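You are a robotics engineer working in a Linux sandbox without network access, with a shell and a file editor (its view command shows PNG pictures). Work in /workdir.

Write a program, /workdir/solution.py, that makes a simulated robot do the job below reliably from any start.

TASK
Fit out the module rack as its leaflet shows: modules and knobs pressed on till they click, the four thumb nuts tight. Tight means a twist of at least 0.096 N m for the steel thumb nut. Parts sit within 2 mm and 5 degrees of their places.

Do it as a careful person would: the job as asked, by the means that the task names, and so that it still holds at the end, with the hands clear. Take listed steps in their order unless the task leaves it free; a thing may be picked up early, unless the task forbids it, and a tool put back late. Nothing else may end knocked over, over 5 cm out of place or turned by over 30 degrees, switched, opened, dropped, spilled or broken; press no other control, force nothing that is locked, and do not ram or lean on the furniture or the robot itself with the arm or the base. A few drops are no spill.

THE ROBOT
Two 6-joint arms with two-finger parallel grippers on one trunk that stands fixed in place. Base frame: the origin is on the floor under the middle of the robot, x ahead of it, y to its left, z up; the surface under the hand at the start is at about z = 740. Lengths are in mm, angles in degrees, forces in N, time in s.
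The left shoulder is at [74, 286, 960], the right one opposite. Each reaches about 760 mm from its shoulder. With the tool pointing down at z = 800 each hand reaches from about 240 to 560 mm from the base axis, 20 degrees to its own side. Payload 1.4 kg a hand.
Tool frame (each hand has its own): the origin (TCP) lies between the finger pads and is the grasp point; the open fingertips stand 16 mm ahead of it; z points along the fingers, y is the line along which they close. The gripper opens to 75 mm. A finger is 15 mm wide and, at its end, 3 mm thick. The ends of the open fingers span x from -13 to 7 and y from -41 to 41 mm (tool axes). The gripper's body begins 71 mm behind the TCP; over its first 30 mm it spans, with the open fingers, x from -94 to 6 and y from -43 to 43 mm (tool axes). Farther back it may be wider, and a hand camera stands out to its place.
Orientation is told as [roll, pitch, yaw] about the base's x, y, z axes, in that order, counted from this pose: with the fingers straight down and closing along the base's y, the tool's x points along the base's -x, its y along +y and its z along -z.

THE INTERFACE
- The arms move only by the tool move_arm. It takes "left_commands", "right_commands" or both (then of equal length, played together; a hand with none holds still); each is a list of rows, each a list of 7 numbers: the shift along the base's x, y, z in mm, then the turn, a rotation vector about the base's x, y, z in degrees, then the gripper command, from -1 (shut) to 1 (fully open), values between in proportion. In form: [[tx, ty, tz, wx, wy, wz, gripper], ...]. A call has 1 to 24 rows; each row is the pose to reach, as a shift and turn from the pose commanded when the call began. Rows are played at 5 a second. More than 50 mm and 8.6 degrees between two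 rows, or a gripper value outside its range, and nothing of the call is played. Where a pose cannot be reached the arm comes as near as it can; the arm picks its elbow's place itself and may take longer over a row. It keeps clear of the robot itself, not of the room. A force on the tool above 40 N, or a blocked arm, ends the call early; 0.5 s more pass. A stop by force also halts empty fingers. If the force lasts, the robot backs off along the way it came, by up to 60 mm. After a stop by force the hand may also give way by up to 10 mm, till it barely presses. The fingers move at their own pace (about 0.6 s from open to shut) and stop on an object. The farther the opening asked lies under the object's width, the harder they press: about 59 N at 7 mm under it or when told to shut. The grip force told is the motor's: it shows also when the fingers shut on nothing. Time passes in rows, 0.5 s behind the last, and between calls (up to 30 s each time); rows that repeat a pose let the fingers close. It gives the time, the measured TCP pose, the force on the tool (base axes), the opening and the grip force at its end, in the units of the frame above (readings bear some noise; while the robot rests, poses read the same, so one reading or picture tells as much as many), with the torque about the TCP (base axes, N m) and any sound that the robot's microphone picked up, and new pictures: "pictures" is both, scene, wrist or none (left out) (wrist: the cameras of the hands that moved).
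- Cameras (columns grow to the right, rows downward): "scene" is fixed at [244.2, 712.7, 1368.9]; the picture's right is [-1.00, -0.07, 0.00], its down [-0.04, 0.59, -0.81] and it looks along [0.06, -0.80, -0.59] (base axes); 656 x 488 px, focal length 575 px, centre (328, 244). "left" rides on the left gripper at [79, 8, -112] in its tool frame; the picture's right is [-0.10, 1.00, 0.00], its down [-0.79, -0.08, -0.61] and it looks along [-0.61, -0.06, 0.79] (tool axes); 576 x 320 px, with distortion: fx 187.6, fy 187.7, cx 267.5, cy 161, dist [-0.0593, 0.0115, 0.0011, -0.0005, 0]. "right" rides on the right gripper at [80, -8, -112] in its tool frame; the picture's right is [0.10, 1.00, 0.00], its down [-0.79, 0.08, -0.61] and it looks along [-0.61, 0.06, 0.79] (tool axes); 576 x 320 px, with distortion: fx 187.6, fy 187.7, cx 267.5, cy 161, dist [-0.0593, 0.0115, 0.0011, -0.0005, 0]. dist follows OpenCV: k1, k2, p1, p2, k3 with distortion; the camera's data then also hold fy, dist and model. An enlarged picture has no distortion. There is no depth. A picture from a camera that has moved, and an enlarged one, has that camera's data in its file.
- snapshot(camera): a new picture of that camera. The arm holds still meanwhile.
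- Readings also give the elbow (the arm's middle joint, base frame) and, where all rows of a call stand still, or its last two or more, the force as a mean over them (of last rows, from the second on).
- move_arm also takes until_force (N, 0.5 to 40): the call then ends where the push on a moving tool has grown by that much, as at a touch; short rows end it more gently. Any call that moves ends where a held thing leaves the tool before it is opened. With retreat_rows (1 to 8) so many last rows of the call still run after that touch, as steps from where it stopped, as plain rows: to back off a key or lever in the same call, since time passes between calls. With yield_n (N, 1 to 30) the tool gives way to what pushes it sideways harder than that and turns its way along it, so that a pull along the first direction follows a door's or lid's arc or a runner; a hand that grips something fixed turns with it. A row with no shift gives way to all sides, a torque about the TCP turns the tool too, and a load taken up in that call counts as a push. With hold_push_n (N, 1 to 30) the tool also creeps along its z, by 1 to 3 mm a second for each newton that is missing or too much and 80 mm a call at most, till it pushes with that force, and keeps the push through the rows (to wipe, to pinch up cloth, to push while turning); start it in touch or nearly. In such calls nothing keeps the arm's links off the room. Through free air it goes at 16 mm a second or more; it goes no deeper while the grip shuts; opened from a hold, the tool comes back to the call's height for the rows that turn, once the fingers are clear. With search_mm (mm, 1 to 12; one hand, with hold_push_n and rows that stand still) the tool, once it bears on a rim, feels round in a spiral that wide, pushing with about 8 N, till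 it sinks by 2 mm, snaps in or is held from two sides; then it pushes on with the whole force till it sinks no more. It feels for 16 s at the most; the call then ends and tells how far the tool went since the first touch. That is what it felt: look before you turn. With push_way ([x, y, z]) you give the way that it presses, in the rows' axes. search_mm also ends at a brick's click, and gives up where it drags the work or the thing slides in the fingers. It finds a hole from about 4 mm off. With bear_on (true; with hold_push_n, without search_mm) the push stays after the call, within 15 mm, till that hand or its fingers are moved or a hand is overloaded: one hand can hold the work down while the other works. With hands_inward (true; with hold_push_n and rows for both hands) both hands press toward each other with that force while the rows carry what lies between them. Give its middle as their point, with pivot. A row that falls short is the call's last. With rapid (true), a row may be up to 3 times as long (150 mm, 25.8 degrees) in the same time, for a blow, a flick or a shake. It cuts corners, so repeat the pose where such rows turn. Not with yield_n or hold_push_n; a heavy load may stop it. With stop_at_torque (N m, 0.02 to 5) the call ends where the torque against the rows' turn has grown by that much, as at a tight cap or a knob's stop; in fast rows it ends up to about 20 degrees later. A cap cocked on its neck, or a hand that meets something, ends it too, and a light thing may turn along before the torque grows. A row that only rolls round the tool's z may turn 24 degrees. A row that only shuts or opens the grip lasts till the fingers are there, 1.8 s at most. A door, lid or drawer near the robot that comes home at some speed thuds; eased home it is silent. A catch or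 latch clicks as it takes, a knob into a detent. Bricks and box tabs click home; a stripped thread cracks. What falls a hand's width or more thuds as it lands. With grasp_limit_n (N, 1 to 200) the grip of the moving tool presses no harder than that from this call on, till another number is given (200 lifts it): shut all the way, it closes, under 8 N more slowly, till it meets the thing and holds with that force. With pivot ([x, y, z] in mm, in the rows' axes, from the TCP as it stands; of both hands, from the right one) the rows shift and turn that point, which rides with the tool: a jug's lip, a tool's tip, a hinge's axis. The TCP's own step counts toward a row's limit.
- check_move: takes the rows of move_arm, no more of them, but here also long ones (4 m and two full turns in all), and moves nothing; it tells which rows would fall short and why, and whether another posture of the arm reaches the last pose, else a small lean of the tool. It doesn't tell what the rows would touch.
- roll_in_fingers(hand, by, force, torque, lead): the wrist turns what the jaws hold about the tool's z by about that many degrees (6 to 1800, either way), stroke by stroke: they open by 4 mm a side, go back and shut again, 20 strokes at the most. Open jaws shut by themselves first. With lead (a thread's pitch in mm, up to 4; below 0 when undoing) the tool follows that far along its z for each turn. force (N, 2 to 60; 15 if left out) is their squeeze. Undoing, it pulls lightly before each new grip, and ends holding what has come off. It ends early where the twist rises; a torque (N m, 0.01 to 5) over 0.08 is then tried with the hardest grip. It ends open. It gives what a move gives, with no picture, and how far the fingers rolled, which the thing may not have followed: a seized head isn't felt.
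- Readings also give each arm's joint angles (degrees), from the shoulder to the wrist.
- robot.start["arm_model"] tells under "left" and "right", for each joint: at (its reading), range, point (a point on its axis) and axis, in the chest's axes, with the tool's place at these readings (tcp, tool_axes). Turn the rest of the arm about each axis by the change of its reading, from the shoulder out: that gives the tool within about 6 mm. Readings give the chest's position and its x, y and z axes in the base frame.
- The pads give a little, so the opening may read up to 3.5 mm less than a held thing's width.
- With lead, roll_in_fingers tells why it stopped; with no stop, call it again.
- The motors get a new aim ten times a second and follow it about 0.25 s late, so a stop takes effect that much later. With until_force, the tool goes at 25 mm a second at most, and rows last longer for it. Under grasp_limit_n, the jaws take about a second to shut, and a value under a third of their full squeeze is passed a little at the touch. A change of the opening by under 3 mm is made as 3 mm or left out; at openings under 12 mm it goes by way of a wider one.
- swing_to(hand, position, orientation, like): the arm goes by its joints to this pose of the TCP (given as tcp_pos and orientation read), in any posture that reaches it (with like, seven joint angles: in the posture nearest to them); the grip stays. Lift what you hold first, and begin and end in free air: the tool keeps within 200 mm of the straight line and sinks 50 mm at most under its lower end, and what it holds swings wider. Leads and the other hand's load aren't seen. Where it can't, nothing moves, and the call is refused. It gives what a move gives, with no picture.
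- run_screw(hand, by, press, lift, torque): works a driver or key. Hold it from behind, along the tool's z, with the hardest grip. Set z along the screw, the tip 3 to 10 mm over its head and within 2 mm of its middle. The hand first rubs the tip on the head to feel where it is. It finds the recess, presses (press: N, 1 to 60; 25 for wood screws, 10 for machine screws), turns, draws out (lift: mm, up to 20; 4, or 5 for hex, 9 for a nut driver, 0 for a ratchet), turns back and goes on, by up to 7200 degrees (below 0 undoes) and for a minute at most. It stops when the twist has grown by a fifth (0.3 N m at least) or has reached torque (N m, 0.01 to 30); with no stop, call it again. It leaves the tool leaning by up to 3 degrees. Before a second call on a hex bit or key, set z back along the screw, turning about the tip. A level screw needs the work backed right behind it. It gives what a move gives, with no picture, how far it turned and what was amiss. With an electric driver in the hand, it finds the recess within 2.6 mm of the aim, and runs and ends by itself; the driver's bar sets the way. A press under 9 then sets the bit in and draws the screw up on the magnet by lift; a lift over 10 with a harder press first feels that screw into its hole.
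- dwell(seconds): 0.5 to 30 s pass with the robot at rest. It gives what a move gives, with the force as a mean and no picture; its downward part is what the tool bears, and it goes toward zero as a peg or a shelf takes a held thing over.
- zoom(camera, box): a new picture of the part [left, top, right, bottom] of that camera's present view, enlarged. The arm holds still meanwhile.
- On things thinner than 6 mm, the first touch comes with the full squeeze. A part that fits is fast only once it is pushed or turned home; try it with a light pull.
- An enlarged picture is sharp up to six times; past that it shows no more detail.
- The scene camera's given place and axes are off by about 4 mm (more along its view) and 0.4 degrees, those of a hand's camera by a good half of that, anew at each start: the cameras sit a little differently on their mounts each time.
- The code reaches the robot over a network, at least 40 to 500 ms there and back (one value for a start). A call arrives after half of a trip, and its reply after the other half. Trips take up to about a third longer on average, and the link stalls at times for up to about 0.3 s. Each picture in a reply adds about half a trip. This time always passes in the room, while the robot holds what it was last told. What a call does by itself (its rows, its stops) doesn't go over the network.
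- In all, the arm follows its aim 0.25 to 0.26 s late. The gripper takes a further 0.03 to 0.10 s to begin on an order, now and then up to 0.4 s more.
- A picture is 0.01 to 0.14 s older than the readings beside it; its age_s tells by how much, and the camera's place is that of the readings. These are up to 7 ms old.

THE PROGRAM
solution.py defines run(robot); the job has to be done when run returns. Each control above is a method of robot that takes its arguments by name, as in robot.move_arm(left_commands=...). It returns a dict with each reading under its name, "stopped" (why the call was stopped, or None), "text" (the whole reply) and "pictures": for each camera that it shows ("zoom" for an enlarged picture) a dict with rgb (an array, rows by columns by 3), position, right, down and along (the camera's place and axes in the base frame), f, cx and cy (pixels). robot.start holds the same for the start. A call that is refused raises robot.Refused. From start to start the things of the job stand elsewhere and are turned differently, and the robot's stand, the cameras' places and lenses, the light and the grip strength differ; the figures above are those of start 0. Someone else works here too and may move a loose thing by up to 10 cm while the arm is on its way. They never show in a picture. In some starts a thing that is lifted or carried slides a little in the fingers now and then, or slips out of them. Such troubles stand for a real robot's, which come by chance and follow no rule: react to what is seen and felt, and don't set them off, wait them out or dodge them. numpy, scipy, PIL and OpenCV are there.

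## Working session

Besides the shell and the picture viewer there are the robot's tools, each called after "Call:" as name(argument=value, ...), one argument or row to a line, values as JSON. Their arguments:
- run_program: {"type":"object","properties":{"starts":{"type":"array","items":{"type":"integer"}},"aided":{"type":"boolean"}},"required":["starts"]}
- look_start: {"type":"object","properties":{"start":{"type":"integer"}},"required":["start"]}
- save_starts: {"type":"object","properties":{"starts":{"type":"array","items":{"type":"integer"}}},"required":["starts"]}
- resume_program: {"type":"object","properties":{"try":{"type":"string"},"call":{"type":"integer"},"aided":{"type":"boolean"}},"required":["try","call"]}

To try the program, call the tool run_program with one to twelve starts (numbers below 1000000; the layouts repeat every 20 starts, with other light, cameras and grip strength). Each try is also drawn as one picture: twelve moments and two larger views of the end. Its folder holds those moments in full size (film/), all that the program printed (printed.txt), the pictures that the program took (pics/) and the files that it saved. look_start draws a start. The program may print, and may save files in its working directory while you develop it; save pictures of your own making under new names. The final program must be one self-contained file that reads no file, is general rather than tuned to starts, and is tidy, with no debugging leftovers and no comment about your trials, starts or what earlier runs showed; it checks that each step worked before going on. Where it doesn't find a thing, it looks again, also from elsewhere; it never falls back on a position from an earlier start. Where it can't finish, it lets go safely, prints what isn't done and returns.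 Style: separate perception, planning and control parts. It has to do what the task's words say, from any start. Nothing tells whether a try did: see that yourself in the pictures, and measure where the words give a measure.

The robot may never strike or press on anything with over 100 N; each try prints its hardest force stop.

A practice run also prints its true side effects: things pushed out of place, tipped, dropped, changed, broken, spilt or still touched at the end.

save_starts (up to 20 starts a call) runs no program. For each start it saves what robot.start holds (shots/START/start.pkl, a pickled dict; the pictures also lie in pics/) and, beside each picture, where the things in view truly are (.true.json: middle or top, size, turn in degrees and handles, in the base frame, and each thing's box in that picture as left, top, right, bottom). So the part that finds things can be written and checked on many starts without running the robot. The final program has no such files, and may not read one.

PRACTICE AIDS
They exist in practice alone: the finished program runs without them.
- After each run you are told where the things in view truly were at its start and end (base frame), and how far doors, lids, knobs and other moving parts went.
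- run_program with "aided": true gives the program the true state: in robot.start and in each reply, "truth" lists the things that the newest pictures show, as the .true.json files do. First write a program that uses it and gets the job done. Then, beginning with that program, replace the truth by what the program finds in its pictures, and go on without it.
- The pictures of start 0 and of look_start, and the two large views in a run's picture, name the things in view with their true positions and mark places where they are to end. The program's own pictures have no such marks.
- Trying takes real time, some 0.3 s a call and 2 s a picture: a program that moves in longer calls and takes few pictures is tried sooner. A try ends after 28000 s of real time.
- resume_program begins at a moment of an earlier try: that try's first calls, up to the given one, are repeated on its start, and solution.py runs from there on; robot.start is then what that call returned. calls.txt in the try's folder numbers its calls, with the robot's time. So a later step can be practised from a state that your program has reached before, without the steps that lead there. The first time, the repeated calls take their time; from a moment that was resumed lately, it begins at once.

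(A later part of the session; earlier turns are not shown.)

```bash
cd /workdir; cat build.sh; wc -l src/*.py; ls runs/023*; grep TQ runs/023_start{81,63,66}/trace.txt | cut -c1-220
```

```text
#!/bin/bash
# build.sh [dev files...] : concatenates the parts (and dev files) into solution.py
cd /workdir; cat src/p[0-9]*.py "$@" > solution.py; python3 -c "import solution" && wc -l solution.py
   182 src/p0_geom.py
   198 src/p1_shape.py
   215 src/p2_view.py
   291 src/p3_world.py
   248 src/p4_find.py
   181 src/p5_terrain.py
   300 src/p6_plan.py
   203 src/p7_arm.py
   300 src/p8_scout.py
   461 src/p9_job.py
  2579 total
runs/023_start63:
calls.txt
film
film.png
log.pkl
o0003.jpg
o0004.jpg
o0006.jpg
o0007.jpg
o0009.jpg
o0010.jpg
o0012.jpg
o0013.jpg
o0016.jpg
o0017.jpg
o0019.jpg
o0020.jpg
o0022.jpg
o0023.jpg
o0025.jpg
o0026.jpg
o0028.jpg
o0030.jpg
o0032.jpg
o0034.jpg
o0037.jpg
o0039.jpg
o0041.jpg
o0043.jpg
o0045.jpg
o0047.jpg
o0049.jpg
o0051.jpg
o0054.jpg
o0056.jpg
o0058.jpg
o0060.jpg
o0063.jpg
o0065.jpg
o0068.jpg
o0070.jpg
o0075.jpg
o0077.jpg
o0080.jpg
o0082.jpg
o0084.jpg
o0088.jpg
o0090.jpg
o0093.jpg
o0095.jpg
o0100.jpg
o0103.jpg
o0105.jpg
o0108.jpg
o0110.jpg
o0112.jpg
o0114.jpg
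o0116.jpg
o0124.jpg
o0126.jpg
o0128.jpg
o0130.jpg
o0134.jpg
o0136.jpg
o0138.jpg
o0140.jpg
o0142.jpg
o0152.jpg
o0154.jpg
o0157.jpg
o0159.jpg
o0166.jpg
o0168.jpg
o0170.jpg
o0174.jpg
o0176.jpg
o0178.jpg
o0180.jpg
o0182.jpg
o0192.jpg
o0195.jpg
o0197.jpg
o0199.jpg
o0203.jpg
o0205.jpg
o0207.jpg
o0209.jpg
o0214.jpg
o0216.jpg
o0219.jpg
o0222.jpg
o0224.jpg
o0228.jpg
o0230.jpg
o0233.jpg
o0235.jpg
o0240.jpg
o0242.jpg
o0244.jpg
o0247.jpg
o0249.jpg
o0251.jpg
o0253.jpg
o0255.jpg
o0265.jpg
o0267.jpg
o0269.jpg
o0273.jpg
o0275.jpg
o0277.jpg
o0279.jpg
o0281.jpg
o0284.jpg
o0292.jpg
o0296.jpg
o0298.jpg
o0302.jpg
o0306.jpg
o0310.jpg
o0314.jpg
o0317.jpg
o0321.jpg
o0324.jpg
o0327.jpg
o0331.jpg
o0332.jpg
o0340.jpg
o0342.jpg
o0349.jpg
o0351.jpg
o0358.jpg
o0360.jpg
o0367.jpg
o0370.jpg
o0379.jpg
o0387.jpg
o0396.jpg
o0400.jpg
o0402.jpg
o0405.jpg
o0407.jpg
o0410.jpg
o0412.jpg
o0414.jpg
o0417.jpg
o0424.jpg
o0428.jpg
o0431.jpg
o0435.jpg
o0438.jpg
o0442.jpg
o0445.jpg
o0448.jpg
o0451.jpg
o0454.jpg
o0457.jpg
o0460.jpg
o0464.jpg
o0465.jpg
o0472.jpg
o0474.jpg
o0481.jpg
o0484.jpg
o0492.jpg
o0500.jpg
o0508.jpg
o0515.jpg
o0517.jpg
o0524.jpg
o0527.jpg
o0531.jpg
o0534.jpg
o0536.jpg
o0539.jpg
o0541.jpg
o0544.jpg
o0546.jpg
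o0548.jpg
o0551.jpg
o0559.jpg
o0563.jpg
o0565.jpg
o0569.jpg
o0573.jpg
o0577.jpg
o0580.jpg
o0583.jpg
o0586.jpg
o0589.jpg
o0592.jpg
o0596.jpg
o0599.jpg
o0600.jpg
o0607.jpg
o0609.jpg
o0616.jpg
o0619.jpg
o0622.jpg
o0624.jpg
o0626.jpg
o0628.jpg
o0630.jpg
o0633.jpg
o0635.jpg
o0638.jpg
o0640.jpg
o0642.jpg
o0644.jpg
o0646.jpg
o0648.jpg
o0650.jpg
o0652.jpg
o0654.jpg
o0656.jpg
o0658.jpg
o0660.jpg
o0662.jpg
o0664.jpg
o0666.jpg
o0668.jpg
o0670.jpg
o0672.jpg
o0674.jpg
o0678.jpg
o0680.jpg
o0683.jpg
o0685.jpg
o0687.jpg
o0689.jpg
o0691.jpg
o0693.jpg
o0695.jpg
o0697.jpg
o0699.jpg
o0701.jpg
o0703.jpg
o0705.jpg
o0707.jpg
o0709.jpg
o0711.jpg
o0713.jpg
o0715.jpg
o0717.jpg
o0719.jpg
o0721.jpg
o0723.jpg
o0725.jpg
o0727.jpg
o0729.jpg
o0731.jpg
o0733.jpg
o0735.jpg
o0737.jpg
o0739.jpg
o0741.jpg
o0743.jpg
o0745.jpg
o0747.jpg
o0750.jpg
o0752.jpg
o0754.jpg
o0756.jpg
o0758.jpg
o0760.jpg
o0762.jpg
o0764.jpg
o0767.jpg
o0770.jpg
o0773.jpg
o0775.jpg
o0778.jpg
o0780.jpg
o0782.jpg
o0786.jpg
o0788.jpg
o0791.jpg
o0794.jpg
o0796.jpg
o0798.jpg
o0800.jpg
o0802.jpg
o0804.jpg
o0806.jpg
o0808.jpg
o0810.jpg
o0812.jpg
o0814.jpg
o0818.jpg
o0820.jpg
o0822.jpg
o0826.jpg
o0828.jpg
o0830.jpg
o0832.jpg
o0834.jpg
o0837.jpg
o0844.jpg
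o0850.jpg
o0853.jpg
o0857.jpg
o0861.jpg
o0865.jpg
o0869.jpg
o0873.jpg
o0877.jpg
o0881.jpg
o0885.jpg
o0889.jpg
o0893.jpg
o0894.jpg
o0901.jpg
o0903.jpg
o0910.jpg
o0912.jpg
o0915.jpg
o0919.jpg
o0921.jpg
o0924.jpg
o0926.jpg
o0929.jpg
o0931.jpg
o0933.jpg
o0936.jpg
o0945.jpg
o0947.jpg
o0949.jpg
o0951.jpg
o0955.jpg
o0957.jpg
o0959.jpg
o0961.jpg
o0963.jpg
o0966.jpg
o0976.jpg
o0978.jpg
o0979.jpg
pics
printed.txt
solution.py
trace.txt

runs/023_start65:
calls.txt
film
film.png
log.pkl
o0003.jpg
o0004.jpg
o0006.jpg
o0007.jpg
o0009.jpg
o0010.jpg
o0012.jpg
o0013.jpg
o0016.jpg
o0017.jpg
o0019.jpg
o0020.jpg
o0022.jpg
o0023.jpg
o0025.jpg
o0026.jpg
o0028.jpg
o0030.jpg
o0032.jpg
o0034.jpg
o0037.jpg
o0039.jpg
o0042.jpg
o0044.jpg
o0046.jpg
o0048.jpg
o0052.jpg
o0054.jpg
o0056.jpg
o0059.jpg
o0061.jpg
o0063.jpg
o0067.jpg
o0069.jpg
o0072.jpg
o0074.jpg
o0076.jpg
o0079.jpg
o0092.jpg
o0107.jpg
o0122.jpg
o0135.jpg
o0148.jpg
o0162.jpg
o0176.jpg
o0190.jpg
pics
printed.txt
solution.py
trace.txt

runs/023_start66:
calls.txt
film
film.png
log.pkl
o0003.jpg
o0004.jpg
o0006.jpg
o0007.jpg
o0009.jpg
o0010.jpg
o0012.jpg
o0013.jpg
o0016.jpg
o0017.jpg
o0019.jpg
o0020.jpg
o0022.jpg
o0023.jpg
o0025.jpg
o0026.jpg
o0028.jpg
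o0030.jpg
o0032.jpg
o0034.jpg
o0036.jpg
o0038.jpg
o0040.jpg
o0044.jpg
o0046.jpg
o0048.jpg
o0050.jpg
o0052.jpg
o0054.jpg
o0056.jpg
o0058.jpg
o0060.jpg
o0062.jpg
o0064.jpg
o0066.jpg
o0069.jpg
o0071.jpg
o0073.jpg
o0075.jpg
o0077.jpg
o0079.jpg
o0081.jpg
o0083.jpg
o0085.jpg
o0087.jpg
o0089.jpg
o0091.jpg
o0093.jpg
o0095.jpg
o0097.jpg
o0099.jpg
o0101.jpg
o0103.jpg
o0107.jpg
o0109.jpg
o0111.jpg
o0113.jpg
o0118.jpg
o0121.jpg
o0123.jpg
o0127.jpg
o0129.jpg
o0132.jpg
o0134.jpg
o0139.jpg
o0142.jpg
o0144.jpg
o0146.jpg
o0148.jpg
o0150.jpg
o0152.jpg
o0154.jpg
o0157.jpg
o0159.jpg
o0161.jpg
o0163.jpg
o0165.jpg
o0175.jpg
o0177.jpg
o0179.jpg
o0181.jpg
o0185.jpg
o0187.jpg
o0190.jpg
o0192.jpg
o0197.jpg
o0199.jpg
o0201.jpg
o0204.jpg
o0206.jpg
o0209.jpg
o0211.jpg
o0213.jpg
o0223.jpg
o0225.jpg
o0229.jpg
o0231.jpg
o0234.jpg
o0236.jpg
o0239.jpg
o0241.jpg
o0243.jpg
o0253.jpg
o0255.jpg
o0259.jpg
o0261.jpg
o0263.jpg
o0265.jpg
o0268.jpg
o0270.jpg
o0272.jpg
o0274.jpg
o0279.jpg
o0281.jpg
o0283.jpg
o0287.jpg
o0289.jpg
o0293.jpg
o0295.jpg
o0299.jpg
o0301.jpg
o0306.jpg
o0308.jpg
o0310.jpg
o0313.jpg
o0315.jpg
o0317.jpg
o0319.jpg
o0321.jpg
o0331.jpg
o0333.jpg
o0335.jpg
o0338.jpg
o0340.jpg
o0342.jpg
o0344.jpg
o0346.jpg
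o0349.jpg
o0360.jpg
o0365.jpg
o0367.jpg
o0371.jpg
o0374.jpg
o0377.jpg
o0380.jpg
o0383.jpg
o0386.jpg
o0389.jpg
o0392.jpg
o0395.jpg
o0398.jpg
o0399.jpg
o0406.jpg
o0408.jpg
o0415.jpg
o0417.jpg
o0424.jpg
o0426.jpg
o0433.jpg
o0435.jpg
o0444.jpg
o0453.jpg
o0462.jpg
o0466.jpg
o0468.jpg
o0470.jpg
o0472.jpg
o0474.jpg
o0476.jpg
o0478.jpg
o0480.jpg
o0483.jpg
o0485.jpg
o0487.jpg
o0489.jpg
o0491.jpg
o0494.jpg
o0502.jpg
o0506.jpg
o0508.jpg
o0512.jpg
o0516.jpg
o0520.jpg
o0524.jpg
o0528.jpg
o0531.jpg
o0535.jpg
o0539.jpg
o0543.jpg
o0547.jpg
o0548.jpg
o0555.jpg
o0557.jpg
o0564.jpg
o0566.jpg
o0575.jpg
o0583.jpg
o0591.jpg
o0598.jpg
o0600.jpg
o0607.jpg
o0609.jpg
o0615.jpg
o0618.jpg
o0620.jpg
o0622.jpg
o0624.jpg
o0626.jpg
o0629.jpg
o0631.jpg
o0633.jpg
o0635.jpg
o0637.jpg
o0639.jpg
o0643.jpg
o0645.jpg
o0648.jpg
o0650.jpg
o0652.jpg
o0655.jpg
o0662.jpg
o0666.jpg
o0668.jpg
o0672.jpg
o0676.jpg
o0680.jpg
o0684.jpg
o0688.jpg
o0692.jpg
o0696.jpg
o0700.jpg
o0704.jpg
o0705.jpg
o0714.jpg
o0717.jpg
o0724.jpg
o0726.jpg
o0729.jpg
o0731.jpg
o0733.jpg
o0736.jpg
o0738.jpg
o0740.jpg
o0742.jpg
o0744.jpg
o0746.jpg
o0748.jpg
o0752.jpg
o0754.jpg
o0756.jpg
o0760.jpg
o0762.jpg
o0766.jpg
o0768.jpg
o0770.jpg
o0772.jpg
o0774.jpg
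o0776.jpg
o0778.jpg
o0780.jpg
o0782.jpg
o0784.jpg
o0786.jpg
o0788.jpg
o0791.jpg
o0794.jpg
o0798.jpg
o0800.jpg
o0802.jpg
o0804.jpg
o0806.jpg
o0808.jpg
o0810.jpg
o0812.jpg
o0814.jpg
o0816.jpg
o0818.jpg
o0820.jpg
o0822.jpg
o0824.jpg
o0826.jpg
o0828.jpg
o0830.jpg
o0832.jpg
o0834.jpg
o0836.jpg
o0838.jpg
o0840.jpg
o0842.jpg
o0844.jpg
o0846.jpg
o0848.jpg
o0850.jpg
o0852.jpg
o0854.jpg
o0856.jpg
o0858.jpg
o0860.jpg
o0862.jpg
o0865.jpg
o0867.jpg
o0869.jpg
o0871.jpg
o0873.jpg
o0875.jpg
o0877.jpg
o0879.jpg
o0881.jpg
o0883.jpg
o0885.jpg
o0887.jpg
o0889.jpg
o0891.jpg
o0893.jpg
o0895.jpg
o0897.jpg
o0899.jpg
o0901.jpg
o0903.jpg
o0905.jpg
o0907.jpg
o0909.jpg
o0911.jpg
o0913.jpg
o0915.jpg
o0917.jpg
o0919.jpg
o0921.jpg
o0923.jpg
o0926.jpg
o0928.jpg
o0930.jpg
o0932.jpg
o0934.jpg
o0936.jpg
o0938.jpg
o0940.jpg
o0942.jpg
o0944.jpg
o0946.jpg
o0948.jpg
o0950.jpg
o0952.jpg
o0954.jpg
o0956.jpg
o0958.jpg
o0960.jpg
o0963.jpg
o0965.jpg
o0967.jpg
o0969.jpg
o0971.jpg
o0973.jpg
o0975.jpg
o0977.jpg
o0979.jpg
o0981.jpg
o0983.jpg
o0985.jpg
o0987.jpg
o0989.jpg
o0993.jpg
o0995.jpg
o0998.jpg
o1000.jpg
o1002.jpg
o1005.jpg
o1012.jpg
o1016.jpg
o1018.jpg
o1022.jpg
o1026.jpg
o1030.jpg
o1034.jpg
o1038.jpg
o1042.jpg
o1046.jpg
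o1050.jpg
o1054.jpg
o1055.jpg
o1064.jpg
o1066.jpg
o1073.jpg
o1075.jpg
o1078.jpg
o1082.jpg
o1084.jpg
o1087.jpg
o1089.jpg
o1091.jpg
o1093.jpg
o1095.jpg
o1098.jpg
o1106.jpg
o1109.jpg
o1111.jpg
o1113.jpg
o1116.jpg
o1118.jpg
o1120.jpg
o1122.jpg
o1124.jpg
o1127.jpg
o1137.jpg
o1140.jpg
o1141.jpg
o1145.jpg
o1146.jpg
o1154.jpg
o1155.jpg
o1160.jpg
o1161.jpg
o1176.jpg
o1177.jpg
o1195.jpg
o1196.jpg
o1210.jpg
o1211.jpg
o1215.jpg
o1216.jpg
pics
printed.txt
solution.py
trace.txt

runs/023_start81:
calls.txt
film
film.png
log.pkl
o0003.jpg
o0004.jpg
o0006.jpg
o0007.jpg
o0009.jpg
o0010.jpg
o0012.jpg
o0013.jpg
o0016.jpg
o0017.jpg
o0019.jpg
o0020.jpg
o0022.jpg
o0023.jpg
o0025.jpg
o0026.jpg
o0028.jpg
o0030.jpg
o0032.jpg
o0034.jpg
o0036.jpg
o0038.jpg
o0041.jpg
o0043.jpg
o0046.jpg
o0048.jpg
o0050.jpg
o0054.jpg
o0056.jpg
o0058.jpg
o0061.jpg
o0063.jpg
o0066.jpg
o0068.jpg
o0070.jpg
o0080.jpg
o0084.jpg
o0086.jpg
o0088.jpg
o0091.jpg
o0093.jpg
o0096.jpg
o0098.jpg
o0100.jpg
o0110.jpg
o0112.jpg
o0116.jpg
o0118.jpg
o0121.jpg
o0123.jpg
o0126.jpg
o0128.jpg
o0130.jpg
o0140.jpg
o0143.jpg
o0145.jpg
o0147.jpg
o0150.jpg
o0152.jpg
o0154.jpg
o0156.jpg
o0158.jpg
o0163.jpg
o0173.jpg
o0175.jpg
o0177.jpg
o0180.jpg
o0182.jpg
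o0184.jpg
o0186.jpg
o0188.jpg
o0191.jpg
o0200.jpg
o0204.jpg
o0207.jpg
o0211.jpg
o0215.jpg
o0219.jpg
o0223.jpg
o0227.jpg
o0231.jpg
o0235.jpg
o0239.jpg
o0242.jpg
o0243.jpg
o0252.jpg
o0254.jpg
o0261.jpg
o0263.jpg
o0270.jpg
o0272.jpg
o0279.jpg
o0281.jpg
o0289.jpg
o0297.jpg
o0305.jpg
o0310.jpg
o0312.jpg
o0316.jpg
o0318.jpg
o0320.jpg
o0322.jpg
o0324.jpg
o0327.jpg
o0336.jpg
o0340.jpg
o0343.jpg
o0347.jpg
o0351.jpg
o0354.jpg
o0358.jpg
o0361.jpg
o0364.jpg
o0367.jpg
o0370.jpg
o0373.jpg
o0376.jpg
o0378.jpg
o0385.jpg
o0387.jpg
o0394.jpg
o0396.jpg
o0405.jpg
o0413.jpg
o0422.jpg
o0429.jpg
o0432.jpg
o0439.jpg
o0441.jpg
o0445.jpg
o0449.jpg
o0451.jpg
o0453.jpg
o0455.jpg
o0458.jpg
o0460.jpg
o0462.jpg
o0464.jpg
o0466.jpg
o0469.jpg
o0476.jpg
o0482.jpg
o0485.jpg
o0489.jpg
o0493.jpg
o0497.jpg
o0501.jpg
o0505.jpg
o0509.jpg
o0513.jpg
o0517.jpg
o0521.jpg
o0523.jpg
o0532.jpg
o0534.jpg
o0541.jpg
o0543.jpg
o0546.jpg
o0548.jpg
o0550.jpg
o0554.jpg
o0556.jpg
o0558.jpg
o0560.jpg
o0562.jpg
o0565.jpg
o0577.jpg
o0581.jpg
o0583.jpg
o0587.jpg
o0591.jpg
o0595.jpg
o0599.jpg
o0603.jpg
o0607.jpg
o0611.jpg
o0615.jpg
o0619.jpg
o0620.jpg
o0629.jpg
o0632.jpg
o0639.jpg
o0641.jpg
o0644.jpg
o0646.jpg
o0648.jpg
o0652.jpg
o0654.jpg
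o0656.jpg
o0658.jpg
o0660.jpg
o0663.jpg
o0672.jpg
o0675.jpg
o0679.jpg
o0681.jpg
o0685.jpg
o0687.jpg
o0689.jpg
o0691.jpg
o0693.jpg
o0696.jpg
o0704.jpg
o0707.jpg
o0709.jpg
o0711.jpg
o0714.jpg
o0716.jpg
o0718.jpg
o0720.jpg
o0722.jpg
o0725.jpg
o0733.jpg
o0736.jpg
o0740.jpg
o0742.jpg
o0744.jpg
o0747.jpg
o0749.jpg
o0751.jpg
o0753.jpg
o0759.jpg
o0761.jpg
o0763.jpg
o0767.jpg
o0769.jpg
o0771.jpg
o0773.jpg
o0775.jpg
o0778.jpg
o0791.jpg
o0793.jpg
o0797.jpg
o0799.jpg
o0802.jpg
o0804.jpg
o0806.jpg
o0808.jpg
o0810.jpg
o0815.jpg
o0823.jpg
o0826.jpg
o0828.jpg
o0830.jpg
o0833.jpg
o0835.jpg
o0837.jpg
o0839.jpg
o0841.jpg
o0844.jpg
o0856.jpg
o0858.jpg
o0862.jpg
o0864.jpg
o0868.jpg
o0870.jpg
o0872.jpg
o0874.jpg
o0876.jpg
o0879.jpg
o0886.jpg
o0889.jpg
o0891.jpg
o0893.jpg
o0897.jpg
o0899.jpg
o0901.jpg
o0903.jpg
o0905.jpg
o0908.jpg
o0917.jpg
o0926.jpg
o0929.jpg
o0938.jpg
o0946.jpg
pics
printed.txt
solution.py
trace.txt
runs/023_start81/trace.txt:[245] TQ stop 0.12 after -127.19 the left arm stopped: stopped in row 8 (left hand): the torque grew by the amount asked; the commanded pose is now the measured one F[0.1 0.3 0.5] Mz -0.09 op 1
runs/023_start81/trace.txt:[255] TQ stop 0.17 after -5.02 the left arm stopped: stopped in row 8 (left hand): the torque grew by the amount asked; the commanded pose is now the measured one F[ 0.6 -2.2 -0.4] Mz -0.22 op 
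runs/023_start81/trace.txt:[264] TQ stop 0.17 after -5.00 the left arm stopped: stopped in row 8 (left hand): the torque grew by the amount asked; the commanded pose is now the measured one F[ 2.4 -1.4  0.9] Mz -0.19 op 
runs/023_start81/trace.txt:[273] TQ stop 0.25 after -7.34 the left arm stopped: stopped in row 8 (left hand): the torque grew by the amount asked; the commanded pose is now the measured one F[ 0.3 -0.6  1. ] Mz -0.12 op 
runs/023_start81/trace.txt:[283] TQ shut 20 F[-3.7  3.2  1.5] Mz 0.03 op 17.8 grip 16.70 Mxyz [-9. -8.  3.]
runs/023_start81/trace.txt:[284] TQ  slip 20 0 lag 1.05 F[-1.9  1.6 -1.6] Mz 0.17 op 17.8 grip 17.20 Mxyz [ 5.  1. 17.]
runs/023_start81/trace.txt:[285] TQ  slip 20 3 lag 0.33 F[-5.7  3.9 -2. ] Mz 0.08 op 17.8 grip 16.30 Mxyz [-3. -5.  8.]
runs/023_start81/trace.txt:[286] TQ  slip 20 6 lag 1.08 F[ 3.4 -2.2 -1.2] Mz 0.22 op 17.8 grip 16.70 Mxyz [ 1. -4. 22.]
runs/023_start81/trace.txt:[287] TQ  slip 20 9 lag 0.34 F[-0.4  1.4 -2.3] Mz 0.08 op 17.8 grip 16.70 Mxyz [ 0. -7.  8.]
runs/023_start81/trace.txt:[291] TQ shut 30 F[ 2.3 -2.1  0. ] Mz -0.05 op 17.8 grip 31.00 Mxyz [-1.  1. -5.]
runs/023_start81/trace.txt:[292] TQ  slip 30 0 lag 1.60 F[-3.   1.9 -0.2] Mz 0.31 op 17.8 grip 31.30 Mxyz [ 9.  6. 31.]
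runs/023_start81/trace.txt:[293] TQ  slip 30 3 lag 0.77 F[-4.2  2.2  0.7] Mz 0.13 op 17.8 grip 31.80 Mxyz [ 7. -4. 13.]
runs/023_start81/trace.txt:[294] TQ  slip 30 6 lag 1.65 F[ 4.6 -2.5  0.6] Mz 0.28 op 17.8 grip 31.10 Mxyz [-3.  0. 28.]
runs/023_start81/trace.txt:[295] TQ  slip 30 9 lag 0.73 F[ 3.1 -2.1  1.1] Mz 0.16 op 17.8 grip 30.80 Mxyz [ 4. -8. 16.]
runs/023_start81/trace.txt:[299] TQ shut 45 F[ 1.7 -1.5 -0.2] Mz -0.05 op 17.5 grip 42.90 Mxyz [ 0.  6. -5.]
runs/023_start81/trace.txt:[300] TQ  slip 45 0 lag 2.14 F[-2.7  1.7  0.3] Mz 0.35 op 17.5 grip 43.20 Mxyz [-2.  4. 35.]
runs/023_start81/trace.txt:[301] TQ  slip 45 3 lag 1.23 F[-4.3  1.8 -0.1] Mz 0.2 op 17.8 grip 43.00 Mxyz [ 8.  0. 20.]
runs/023_start81/trace.txt:[302] TQ  slip 45 6 lag 2.41 F[ 4.3 -2.8 -0.8] Mz 0.41 op 17.5 grip 42.60 Mxyz [ -1. -12.  41.]
runs/023_start81/trace.txt:[303] TQ  slip 45 9 lag 1.21 F[ 4.3 -2.6 -1.1] Mz 0.19 op 17.8 grip 43.10 Mxyz [-2. -6. 19.]
runs/023_start81/trace.txt:[379] TQ stop 0.17 after -1.10 the left arm stopped: stopped in row 7 (left hand): the torque grew by the amount asked; the commanded pose is now the measured one F[1.5 0.6 0.8] Mz -0.16 op 17.
runs/023_start81/trace.txt:[388] TQ stop 0.17 after -3.33 the left arm stopped: stopped in row 8 (left hand): the torque grew by the amount asked; the commanded pose is now the measured one F[ 3.8 -1.4  0.4] Mz -0.15 op 
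runs/023_start81/trace.txt:[398] TQ shut 30 F[-0.7  0.8  1.2] Mz 0.07 op 17.8 grip 30.50 Mxyz [-5.  2.  7.]
runs/023_start81/trace.txt:[399] TQ  slip 30 0 lag 0.85 F[-3.5  3.8 -1.1] Mz 0.15 op 17.8 grip 29.80 Mxyz [ 6.  2. 15.]
runs/023_start81/trace.txt:[400] TQ  slip 30 3 lag 1.72 F[-4.6  4.1 -0.4] Mz 0.26 op 17.8 grip 29.30 Mxyz [-8.  0. 26.]
runs/023_start81/trace.txt:[401] TQ  slip 30 6 lag 0.94 F[ 1.  -0.6  0. ] Mz 0.17 op 17.8 grip 29.90 Mxyz [-1. -6. 17.]
< truncated lines 1152-1156 >
...race.txt:[410] TQ  slip 200 6 lag 1.28 F[ 5.1 -4.3 -0.1] Mz 0.26 op 17.8 grip 52.30 Mxyz [  7. -11.  26.]
runs/023_start81/trace.txt:[411] TQ  slip 200 9 lag 2.56 F[ 4.1 -3.6  0.1] Mz 0.48 op 17.5 grip 52.20 Mxyz [ 6. -9. 48.]
runs/023_start81/trace.txt:[415] TQ shut 200 F[ 4.3 -2.5 -0.6] Mz 0.01 op 17.8 grip 52.20 Mxyz [-1. -4.  1.]
runs/023_start81/trace.txt:[416] TQ  slip 200 0 lag 1.62 F[-3.   2.3 -0.4] Mz 0.25 op 17.8 grip 52.70 Mxyz [ 6. 16. 25.]
runs/023_start81/trace.txt:[417] TQ  slip 200 3 lag 2.48 F[ 1.9 -1.3  0. ] Mz 0.49 op 17.5 grip 52.30 Mxyz [ 7. 10. 49.]
runs/023_start81/trace.txt:[418] TQ  slip 200 6 lag 1.39 F[ 4.  -3.3  0. ] Mz 0.26 op 17.8 grip 52.30 Mxyz [-2. -8. 26.]
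runs/023_start81/trace.txt:[419] TQ  slip 200 9 lag 2.51 F[ 2.7 -3.  -0.2] Mz 0.41 op 17.5 grip 52.30 Mxyz [-9.  3. 41.]
runs/023_start81/trace.txt:[423] TQ stop 0.17 after -0.74 the left arm stopped: stopped in row 7 (left hand): the torque grew by the amount asked; the commanded pose is now the measured one F[ 0.5  0.9 -0.9] Mz -0.16 op 
runs/023_start81/trace.txt:[433] TQ stop 0.30 after -2.03 the left arm stopped: stopped in row 8 (left hand): the torque grew by the amount asked; the commanded pose is now the measured one F[0.6 0.2 0.4] Mz -0.21 op 17.
runs/023_start81/trace.txt:[443] TQ nostop 0.45 F[ 3.5 -3.5  0.5] Mz 0.47 op 17.5 grip 51.70 Mxyz [ 6. 14. 47.]
runs/023_start81/trace.txt:[525] TQ stop 0.17 after -136.81 the right arm stopped: stopped in row 10 (right hand): the torque grew by the amount asked; the commanded pose is now the measured one F[-0.5  0.1  0.7] Mz -0.0
runs/023_start81/trace.txt:[535] TQ stop 0.17 after -2.38 the right arm stopped: stopped in row 8 (right hand): the torque grew by the amount asked; the commanded pose is now the measured one F[0.9 2.4 0.4] Mz -0.15 op 1
runs/023_start81/trace.txt:[622] TQ stop 0.17 after -173.22 the right arm stopped: stopped in row 17 (right hand): the torque grew by the amount asked; the commanded pose is now the measured one F[-1.7 -0.8 -0.1] Mz -0.1
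runs/023_start81/trace.txt:[633] TQ stop 0.17 after -1.85 the right arm stopped: stopped in row 8 (right hand): the torque grew by the amount asked; the commanded pose is now the measured one F[1.7 2.5 1.3] Mz -0.2 op 17
runs/023_start63/trace.txt:[334] TQ stop 0.12 after -114.80 the left arm stopped: stopped in row 5 (left hand): the torque grew by the amount asked; the commanded pose is now the measured one F[-0.2  0.9  0. ] Mz -0.02 o
runs/023_start63/trace.txt:[343] TQ stop 0.17 after -0.81 the left arm stopped: stopped in row 7 (left hand): the torque grew by the amount asked; the commanded pose is now the measured one F[0.6 0.4 0. ] Mz -0.14 op 17.
runs/023_start63/trace.txt:[352] TQ stop 0.17 after -2.91 the left arm stopped: stopped in row 8 (left hand): the torque grew by the amount asked; the commanded pose is now the measured one F[ 0.9 -0.9  1.2] Mz -0.22 op 
runs/023_start63/trace.txt:[361] TQ stop 0.25 after -24.14 the left arm stopped: stopped in row 12 (left hand): the torque grew by the amount asked; the commanded pose is now the measured one F[0.5 0.4 0.7] Mz -0.19 op 1
runs/023_start63/trace.txt:[372] TQ shut 20 F[-0.4 -1.4  1.3] Mz 0.02 op 18.0 grip 17.60 Mxyz [ 6. -1.  2.]
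runs/023_start63/trace.txt:[373] TQ  slip 20 0 lag 0.70 F[-3.2  3.1 -0.4] Mz 0.09 op 17.8 grip 17.00 Mxyz [-2.  3.  9.]
runs/023_start63/trace.txt:[374] TQ  slip 20 3 lag 1.42 F[-1.4  0.9  0.7] Mz 0.22 op 18.0 grip 17.10 Mxyz [ 8. -1. 22.]
runs/023_start63/trace.txt:[375] TQ  slip 20 6 lag 0.89 F[ 4.3 -1.9 -1. ] Mz 0.07 op 18.0 grip 17.20 Mxyz [ 7. -9.  7.]
runs/023_start63/trace.txt:[376] TQ  slip 20 9 lag 1.06 F[ 2.8 -1.9 -0.7] Mz 0.18 op 18.0 grip 17.40 Mxyz [-1.  0. 18.]
runs/023_start63/trace.txt:[381] TQ shut 30 F[-0.1 -1.1  0.6] Mz 0.03 op 17.8 grip 31.00 Mxyz [4. 0. 3.]
runs/023_start63/trace.txt:[382] TQ  slip 30 0 lag 0.74 F[-1.9  3.1  0.4] Mz 0.12 op 17.6 grip 30.50 Mxyz [ 7. 11. 12.]
runs/023_start63/trace.txt:[383] TQ  slip 30 3 lag 1.82 F[-3.7  2.7  0.1] Mz 0.29 op 17.8 grip 30.20 Mxyz [12.  1. 29.]
runs/023_start63/trace.txt:[384] TQ  slip 30 6 lag 1.03 F[ 3.1 -1.6  0.8] Mz 0.15 op 17.8 grip 30.70 Mxyz [ 12. -13.  15.]
runs/023_start63/trace.txt:[385] TQ  slip 30 9 lag 1.75 F[ 3.8 -2.4 -0.2] Mz 0.28 op 17.8 grip 31.00 Mxyz [-2. -3. 28.]
runs/023_start63/trace.txt:[389] TQ shut 45 F[ 3.3 -0.8 -0.4] Mz -0.1 op 17.8 grip 41.70 Mxyz [ -2.   3. -10.]
runs/023_start63/trace.txt:[390] TQ  slip 45 0 lag 1.11 F[-3.   1.4 -0.2] Mz 0.19 op 17.6 grip 40.20 Mxyz [12. 11. 19.]
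runs/023_start63/trace.txt:[391] TQ  slip 45 3 lag 2.31 F[-3.9  1.8 -0.2] Mz 0.36 op 17.6 grip 40.80 Mxyz [24.  1. 36.]
runs/023_start63/trace.txt:[392] TQ  slip 45 6 lag 1.25 F[ 4.7 -2.5  0.2] Mz 0.21 op 17.6 grip 41.10 Mxyz [ 12. -12.  21.]
runs/023_start63/trace.txt:[393] TQ  slip 45 9 lag 2.14 F[ 3.3 -2.3  0.1] Mz 0.37 op 17.6 grip 40.60 Mxyz [ -4. -19.  37.]
runs/023_start63/trace.txt:[466] TQ stop 0.17 after -1.82 the left arm stopped: stopped in row 7 (left hand): the torque grew by the amount asked; the commanded pose is now the measured one F[0.  0.3 1.3] Mz -0.21 op 17.
runs/023_start63/trace.txt:[475] TQ stop 0.17 after -5.85 the left arm stopped: stopped in row 8 (left hand): the torque grew by the amount asked; the commanded pose is now the measured one F[ 0.8  0.  -0.8] Mz -0.24 op 
runs/023_start63/trace.txt:[486] TQ shut 30 F[-1.4  1.2  1.2] Mz 0.06 op 17.8 grip 31.00 Mxyz [ -4. -10.   6.]
runs/023_start63/trace.txt:[487] TQ  slip 30 0 lag 1.19 F[-3.4  2.5 -2.9] Mz 0.2 op 17.6 grip 29.90 Mxyz [10. -1. 20.]
runs/023_start63/trace.txt:[488] TQ  slip 30 3 lag 1.76 F[-3.6  3.7 -3. ] Mz 0.23 op 17.8 grip 30.40 Mxyz [ 1.  5. 23.]
runs/023_start63/trace.txt:[489] TQ  slip 30 6 lag 1.05 F[ 3.  -1.9 -2.1] Mz 0.24 op 17.6 grip 29.60 Mxyz [-2. -6. 24.]
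runs/023_start63/trace.txt:[490] TQ  slip 30 9 lag 1.50 F[ 8.  -4.1 -2.7] Mz 0.23 op 17.8 grip 30.60 Mxyz [11. 13. 23.]
runs/023_start63/trace.txt:[494] TQ shut 200 F[ 3.9 -1.1 -0.1] Mz -0.05 op 17.8 grip 51.80 Mxyz [ 2. 11. -5.]
runs/023_start63/trace.txt:[495] TQ  slip 200 0 lag 1.17 F[-0.1  1.4  0.2] Mz 0.19 op 17.5 grip 52.20 Mxyz [11. 12. 19.]
runs/023_start63/trace.txt:[496] TQ  slip 200 3 lag 2.55 F[-0.1  0.9 -0.1] Mz 0.42 op 17.6 grip 51.40 Mxyz [ 3.  8. 42.]
runs/023_start63/trace.txt:[497] TQ  slip 200 6 lag 1.53 F[ 3.4 -2.3  0.2] Mz 0.19 op 17.5 grip 51.90 Mxyz [ 6. -7. 19.]
runs/023_start63/trace.txt:[498] TQ  slip 200 9 lag 2.60 F[ 1.5 -1.6  0.6] Mz 0.41 op 17.6 grip 52.30 Mxyz [ -9. -10.  41.]
runs/023_start63/trace.txt:[502] TQ shut 200 F[ 0.5 -1.2 -0.4] Mz -0.04 op 17.8 grip 52.30 Mxyz [-3. -1. -4.]
runs/023_start63/trace.txt:[503] TQ  slip 200 0 lag 1.19 F[-3.6  3.   0.1] Mz 0.19 op 17.5 grip 52.00 Mxyz [-3. -1. 19.]
runs/023_start63/trace.txt:[504] TQ  slip 200 3 lag 2.79 F[ 1.3 -0.4  0.7] Mz 0.44 op 17.6 grip 52.70 Mxyz [25.  4. 44.]
runs/023_start63/trace.txt:[505] TQ  slip 200 6 lag 1.67 F[ 2.9 -2.   0.4] Mz 0.2 op 17.5 grip 51.80 Mxyz [ 6. -8. 20.]
runs/023_start63/trace.txt:[506] TQ  slip 200 9 lag 2.38 F[ 0.3  0.  -0.3] Mz 0.37 op 17.6 grip 51.40 Mxyz [ 7.  2. 37.]
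runs/023_start63/trace.txt:[509] TQ stop 0.17 after -2.09 the left arm stopped: stopped in row 8 (left hand): the torque grew by the amount asked; the commanded pose is now the measured one F[ 1.2 -0.2  0.1] Mz -0.23 op 
runs/023_start63/trace.txt:[518] TQ stop 0.30 after -19.25 the left arm stopped: stopped in row 10 (left hand): the torque grew by the amount asked; the commanded pose is now the measured one F[ 0.   0.5 -0.8] Mz -0.09 o
runs/023_start63/trace.txt:[529] TQ nostop 0.45 F[ 3.8 -3.5 -0.9] Mz 0.42 op 17.6 grip 51.70 Mxyz [-4. 17. 42.]
runs/023_start63/trace.txt:[601] TQ stop 0.17 after -2.68 the left arm stopped: stopped in row 8 (left hand): the torque grew by the amount asked; the commanded pose is now the measured one F[ 2.3 -0.8  0.7] Mz -0.19 op 
runs/023_start63/trace.txt:[610] TQ stop 0.17 after -5.74 the left arm stopped: stopped in row 8 (left hand): the torque grew by the amount asked; the commanded pose is now the measured one F[ 1.2 -0.2 -0.2] Mz -0.23 op 
runs/023_start63/trace.txt:[895] TQ stop 0.17 after -1.63 the right arm stopped: stopped in row 7 (right hand): the torque grew by the amount asked; the commanded pose is now the measured one F[0.  1.5 0.1] Mz -0.13 op 1
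runs/023_start63/trace.txt:[904] TQ stop 0.17 after -2.12 the right arm stopped: stopped in row 8 (right hand): the torque grew by the amount asked; the commanded pose is now the measured one F[2.2 1.5 1.2] Mz -0.14 op 1
runs/023_start66/trace.txt:[400] TQ stop 0.12 after -1.02 the left arm stopped: stopped in row 7 (left hand): the torque grew by the amount asked; the commanded pose is now the measured one F[ 1.1 -0.5  0. ] Mz -0.15 op 
runs/023_start66/trace.txt:[409] TQ stop 0.17 after -2.59 the left arm stopped: stopped in row 8 (left hand): the torque grew by the amount asked; the commanded pose is now the measured one F[ 0.9  0.  -0.1] Mz -0.09 op 
runs/023_start66/trace.txt:[418] TQ stop 0.17 after -1.84 the left arm stopped: stopped in row 8 (left hand): the torque grew by the amount asked; the commanded pose is now the measured one F[ 0.6 -0.2  0.6] Mz -0.15 op 
runs/023_start66/trace.txt:[427] TQ stop 0.25 after -3.88 the left arm stopped: stopped in row 8 (left hand): the torque grew by the amount asked; the commanded pose is now the measured one F[ 3.1 -1.7  1.4] Mz -0.13 op 
runs/023_start66/trace.txt:[437] TQ shut 20 F[-3.9  1.9  1.8] Mz 0.0 op 17.9 grip 16.60 Mxyz [ -2. -10.   0.]
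runs/023_start66/trace.txt:[438] TQ  slip 20 0 lag 0.88 F[-3.9  3.3  0.9] Mz 0.15 op 18.2 grip 17.80 Mxyz [12.  8. 15.]
runs/023_start66/trace.txt:[439] TQ  slip 20 3 lag 1.18 F[-1.9  1.6  0.3] Mz 0.16 op 17.9 grip 15.50 Mxyz [11.  2. 16.]
runs/023_start66/trace.txt:[440] TQ  slip 20 6 lag 0.86 F[ 5.1 -3.5  1.6] Mz 0.17 op 18.2 grip 17.90 Mxyz [ 5. -9. 17.]
runs/023_start66/trace.txt:[441] TQ  slip 20 9 lag 0.80 F[ 2.4 -1.8 -0.7] Mz 0.16 op 17.9 grip 16.00 Mxyz [-7. -7. 16.]
runs/023_start66/trace.txt:[446] TQ shut 30 F[ 0.6 -0.4  0.1] Mz 0.04 op 17.9 grip 27.60 Mxyz [ 5. -1.  4.]
runs/023_start66/trace.txt:[447] TQ  slip 30 0 lag 1.17 F[-3.1  1.8  0.7] Mz 0.15 op 17.9 grip 28.90 Mxyz [ 8. 10. 15.]
runs/023_start66/trace.txt:[448] TQ  slip 30 3 lag 0.81 F[-3.9  2.3  0.7] Mz 0.19 op 17.6 grip 27.30 Mxyz [ 4.  1. 19.]
runs/023_start66/trace.txt:[449] TQ  slip 30 6 lag 1.08 F[-0.1  0.8 -0.9] Mz 0.25 op 17.9 grip 28.30 Mxyz [  2. -14.  25.]
runs/023_start66/trace.txt:[450] TQ  slip 30 9 lag 0.74 F[ 4.  -3.7  0.1] Mz 0.16 op 17.6 grip 26.70 Mxyz [  1. -10.  16.]
runs/023_start66/trace.txt:[455] TQ shut 45 F[ 4.9 -4.   0. ] Mz -0.04 op 17.3 grip 41.70 Mxyz [ 6. 13. -4.]
runs/023_start66/trace.txt:[456] TQ  slip 45 0 lag 1.61 F[-2.8  2.4 -0.1] Mz 0.33 op 17.9 grip 43.90 Mxyz [14. 13. 33.]
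runs/023_start66/trace.txt:[457] TQ  slip 45 3 lag 1.26 F[-2.6  1.7 -0.2] Mz 0.22 op 17.3 grip 41.10 Mxyz [14.  1. 22.]
runs/023_start66/trace.txt:[458] TQ  slip 45 6 lag 1.87 F[ 2.4 -1.8 -0.2] Mz 0.35 op 17.9 grip 43.30 Mxyz [ -3. -20.  35.]
runs/023_start66/trace.txt:[459] TQ  slip 45 9 lag 1.04 F[ 4.1 -2.6  0. ] Mz 0.25 op 17.3 grip 41.00 Mxyz [ 2. -3. 25.]
runs/023_start66/trace.txt:[549] TQ stop 0.17 after -2.67 the left arm stopped: stopped in row 8 (left hand): the torque grew by the amount asked; the commanded pose is now the measured one F[ 3.4 -2.   0.5] Mz -0.17 op 
runs/023_start66/trace.txt:[558] TQ stop 0.17 after -3.64 the left arm stopped: stopped in row 8 (left hand): the torque grew by the amount asked; the commanded pose is now the measured one F[ 3.6 -2.4  1.2] Mz -0.18 op 
runs/023_start66/trace.txt:[568] TQ shut 30 F[-4.3  3.   0.9] Mz 0.03 op 17.6 grip 29.90 Mxyz [ 2. -6.  3.]
runs/023_start66/trace.txt:[569] TQ  slip 30 0 lag 1.36 F[-3.8  2.9 -0.1] Mz 0.23 op 17.9 grip 31.20 Mxyz [ 9.  9. 23.]
runs/023_start66/trace.txt:[570] TQ  slip 30 3 lag 0.70 F[-5.8  4.5  0.1] Mz 0.15 op 17.6 grip 30.40 Mxyz [ 1.  5. 15.]
runs/023_start66/trace.txt:[571] TQ  slip 30 6 lag 1.60 F[ 3.4 -1.6  0.3] Mz 0.3 op 17.9 grip 31.70 Mxyz [-1. -9. 30.]
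runs/023_start66/trace.txt:[572] TQ  slip 30 9 lag 0.81 F[ 3.  -1.  -0.7] Mz 0.12 op 17.6 grip 29.60 Mxyz [ 3. -7. 12.]
runs/023_start66/trace.txt:[577] TQ shut 200 F[ 2.3 -2.8  0.2] Mz -0.06 op 17.6 grip 50.90 Mxyz [ 5.  4. -6.]
runs/023_start66/trace.txt:[578] TQ  slip 200 0 lag 2.27 F[ 0.5  1.2 -1. ] Mz 0.34 op 17.6 grip 51.10 Mxyz [12.  8. 34.]
runs/023_start66/trace.txt:[579] TQ  slip 200 3 lag 1.11 F[-2.3  2.5 -0.5] Mz 0.19 op 17.3 grip 51.20 Mxyz [12.  0. 19.]
runs/023_start66/trace.txt:[580] TQ  slip 200 6 lag 2.48 F[ 8.5 -6.6  0. ] Mz 0.45 op 17.6 grip 51.00 Mxyz [12.  2. 45.]
runs/023_start66/trace.txt:[581] TQ  slip 200 9 lag 0.98 F[ 2.5 -1.5 -0.1] Mz 0.2 op 17.3 grip 50.70 Mxyz [ 0. -5. 20.]
runs/023_start66/trace.txt:[585] TQ shut 200 F[ 5.6 -3.2  0.1] Mz -0.12 op 17.6 grip 51.00 Mxyz [  8.   8. -12.]
runs/023_start66/trace.txt:[586] TQ  slip 200 0 lag 2.03 F[-5.3  4.1  0.2] Mz 0.39 op 17.6 grip 50.60 Mxyz [ 1.  3. 39.]
runs/023_start66/trace.txt:[587] TQ  slip 200 3 lag 0.97 F[-2.3  2.2  0.9] Mz 0.22 op 17.3 grip 51.40 Mxyz [11.  3. 22.]
runs/023_start66/trace.txt:[588] TQ  slip 200 6 lag 2.08 F[-0.1 -0.3 -1.1] Mz 0.36 op 17.6 grip 51.30 Mxyz [  2. -25.  36.]
runs/023_start66/trace.txt:[589] TQ  slip 200 9 lag 1.16 F[ 4.1 -4.1  0.6] Mz 0.22 op 17.6 grip 51.40 Mxyz [-4. -5. 22.]
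runs/023_start66/trace.txt:[592] TQ stop 0.17 after -1.77 the left arm stopped: stopped in row 8 (left hand): the torque grew by the amount asked; the commanded pose is now the measured one F[ 5.5 -2.2  0.3] Mz -0.19 op 
runs/023_start66/trace.txt:[601] TQ stop 0.30 after -6.11 the left arm stopped: stopped in row 8 (left hand): the torque grew by the amount asked; the commanded pose is now the measured one F[ 1.3 -1.3 -0.2] Mz -0.12 op 
runs/023_start66/trace.txt:[611] TQ nostop 0.45 F[ 7.2 -5.   0. ] Mz 0.11 op 17.3 grip 51.70 Mxyz [-4. 10. 11.]
runs/023_start66/trace.txt:[707] TQ stop 0.17 after -133.94 the right arm stopped: stopped in row 10 (right hand): the torque grew by the amount asked; the commanded pose is now the measured one F[-0.8 -0.1 -0.9] Mz -0.1
runs/023_start66/trace.txt:[718] TQ stop 0.17 after -12.21 the right arm stopped: stopped in row 9 (right hand): the torque grew by the amount asked; the commanded pose is now the measured one F[ 2.5  3.  -0.1] Mz -0.13 
runs/023_start66/trace.txt:[1057] TQ stop 0.17 after -114.59 the right arm stopped: stopped in row 5 (right hand): the torque grew by the amount asked; the commanded pose is now the measured one F[ 0.3 -0.5  0.4] Mz -0.1
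runs/023_start66/trace.txt:[1067] TQ stop 0.17 after -1.11 the right arm stopped: stopped in row 7 (right hand): the torque grew by the amount asked; the commanded pose is now the measured one F[1.8 3.5 2.1] Mz -0.16 op 
```

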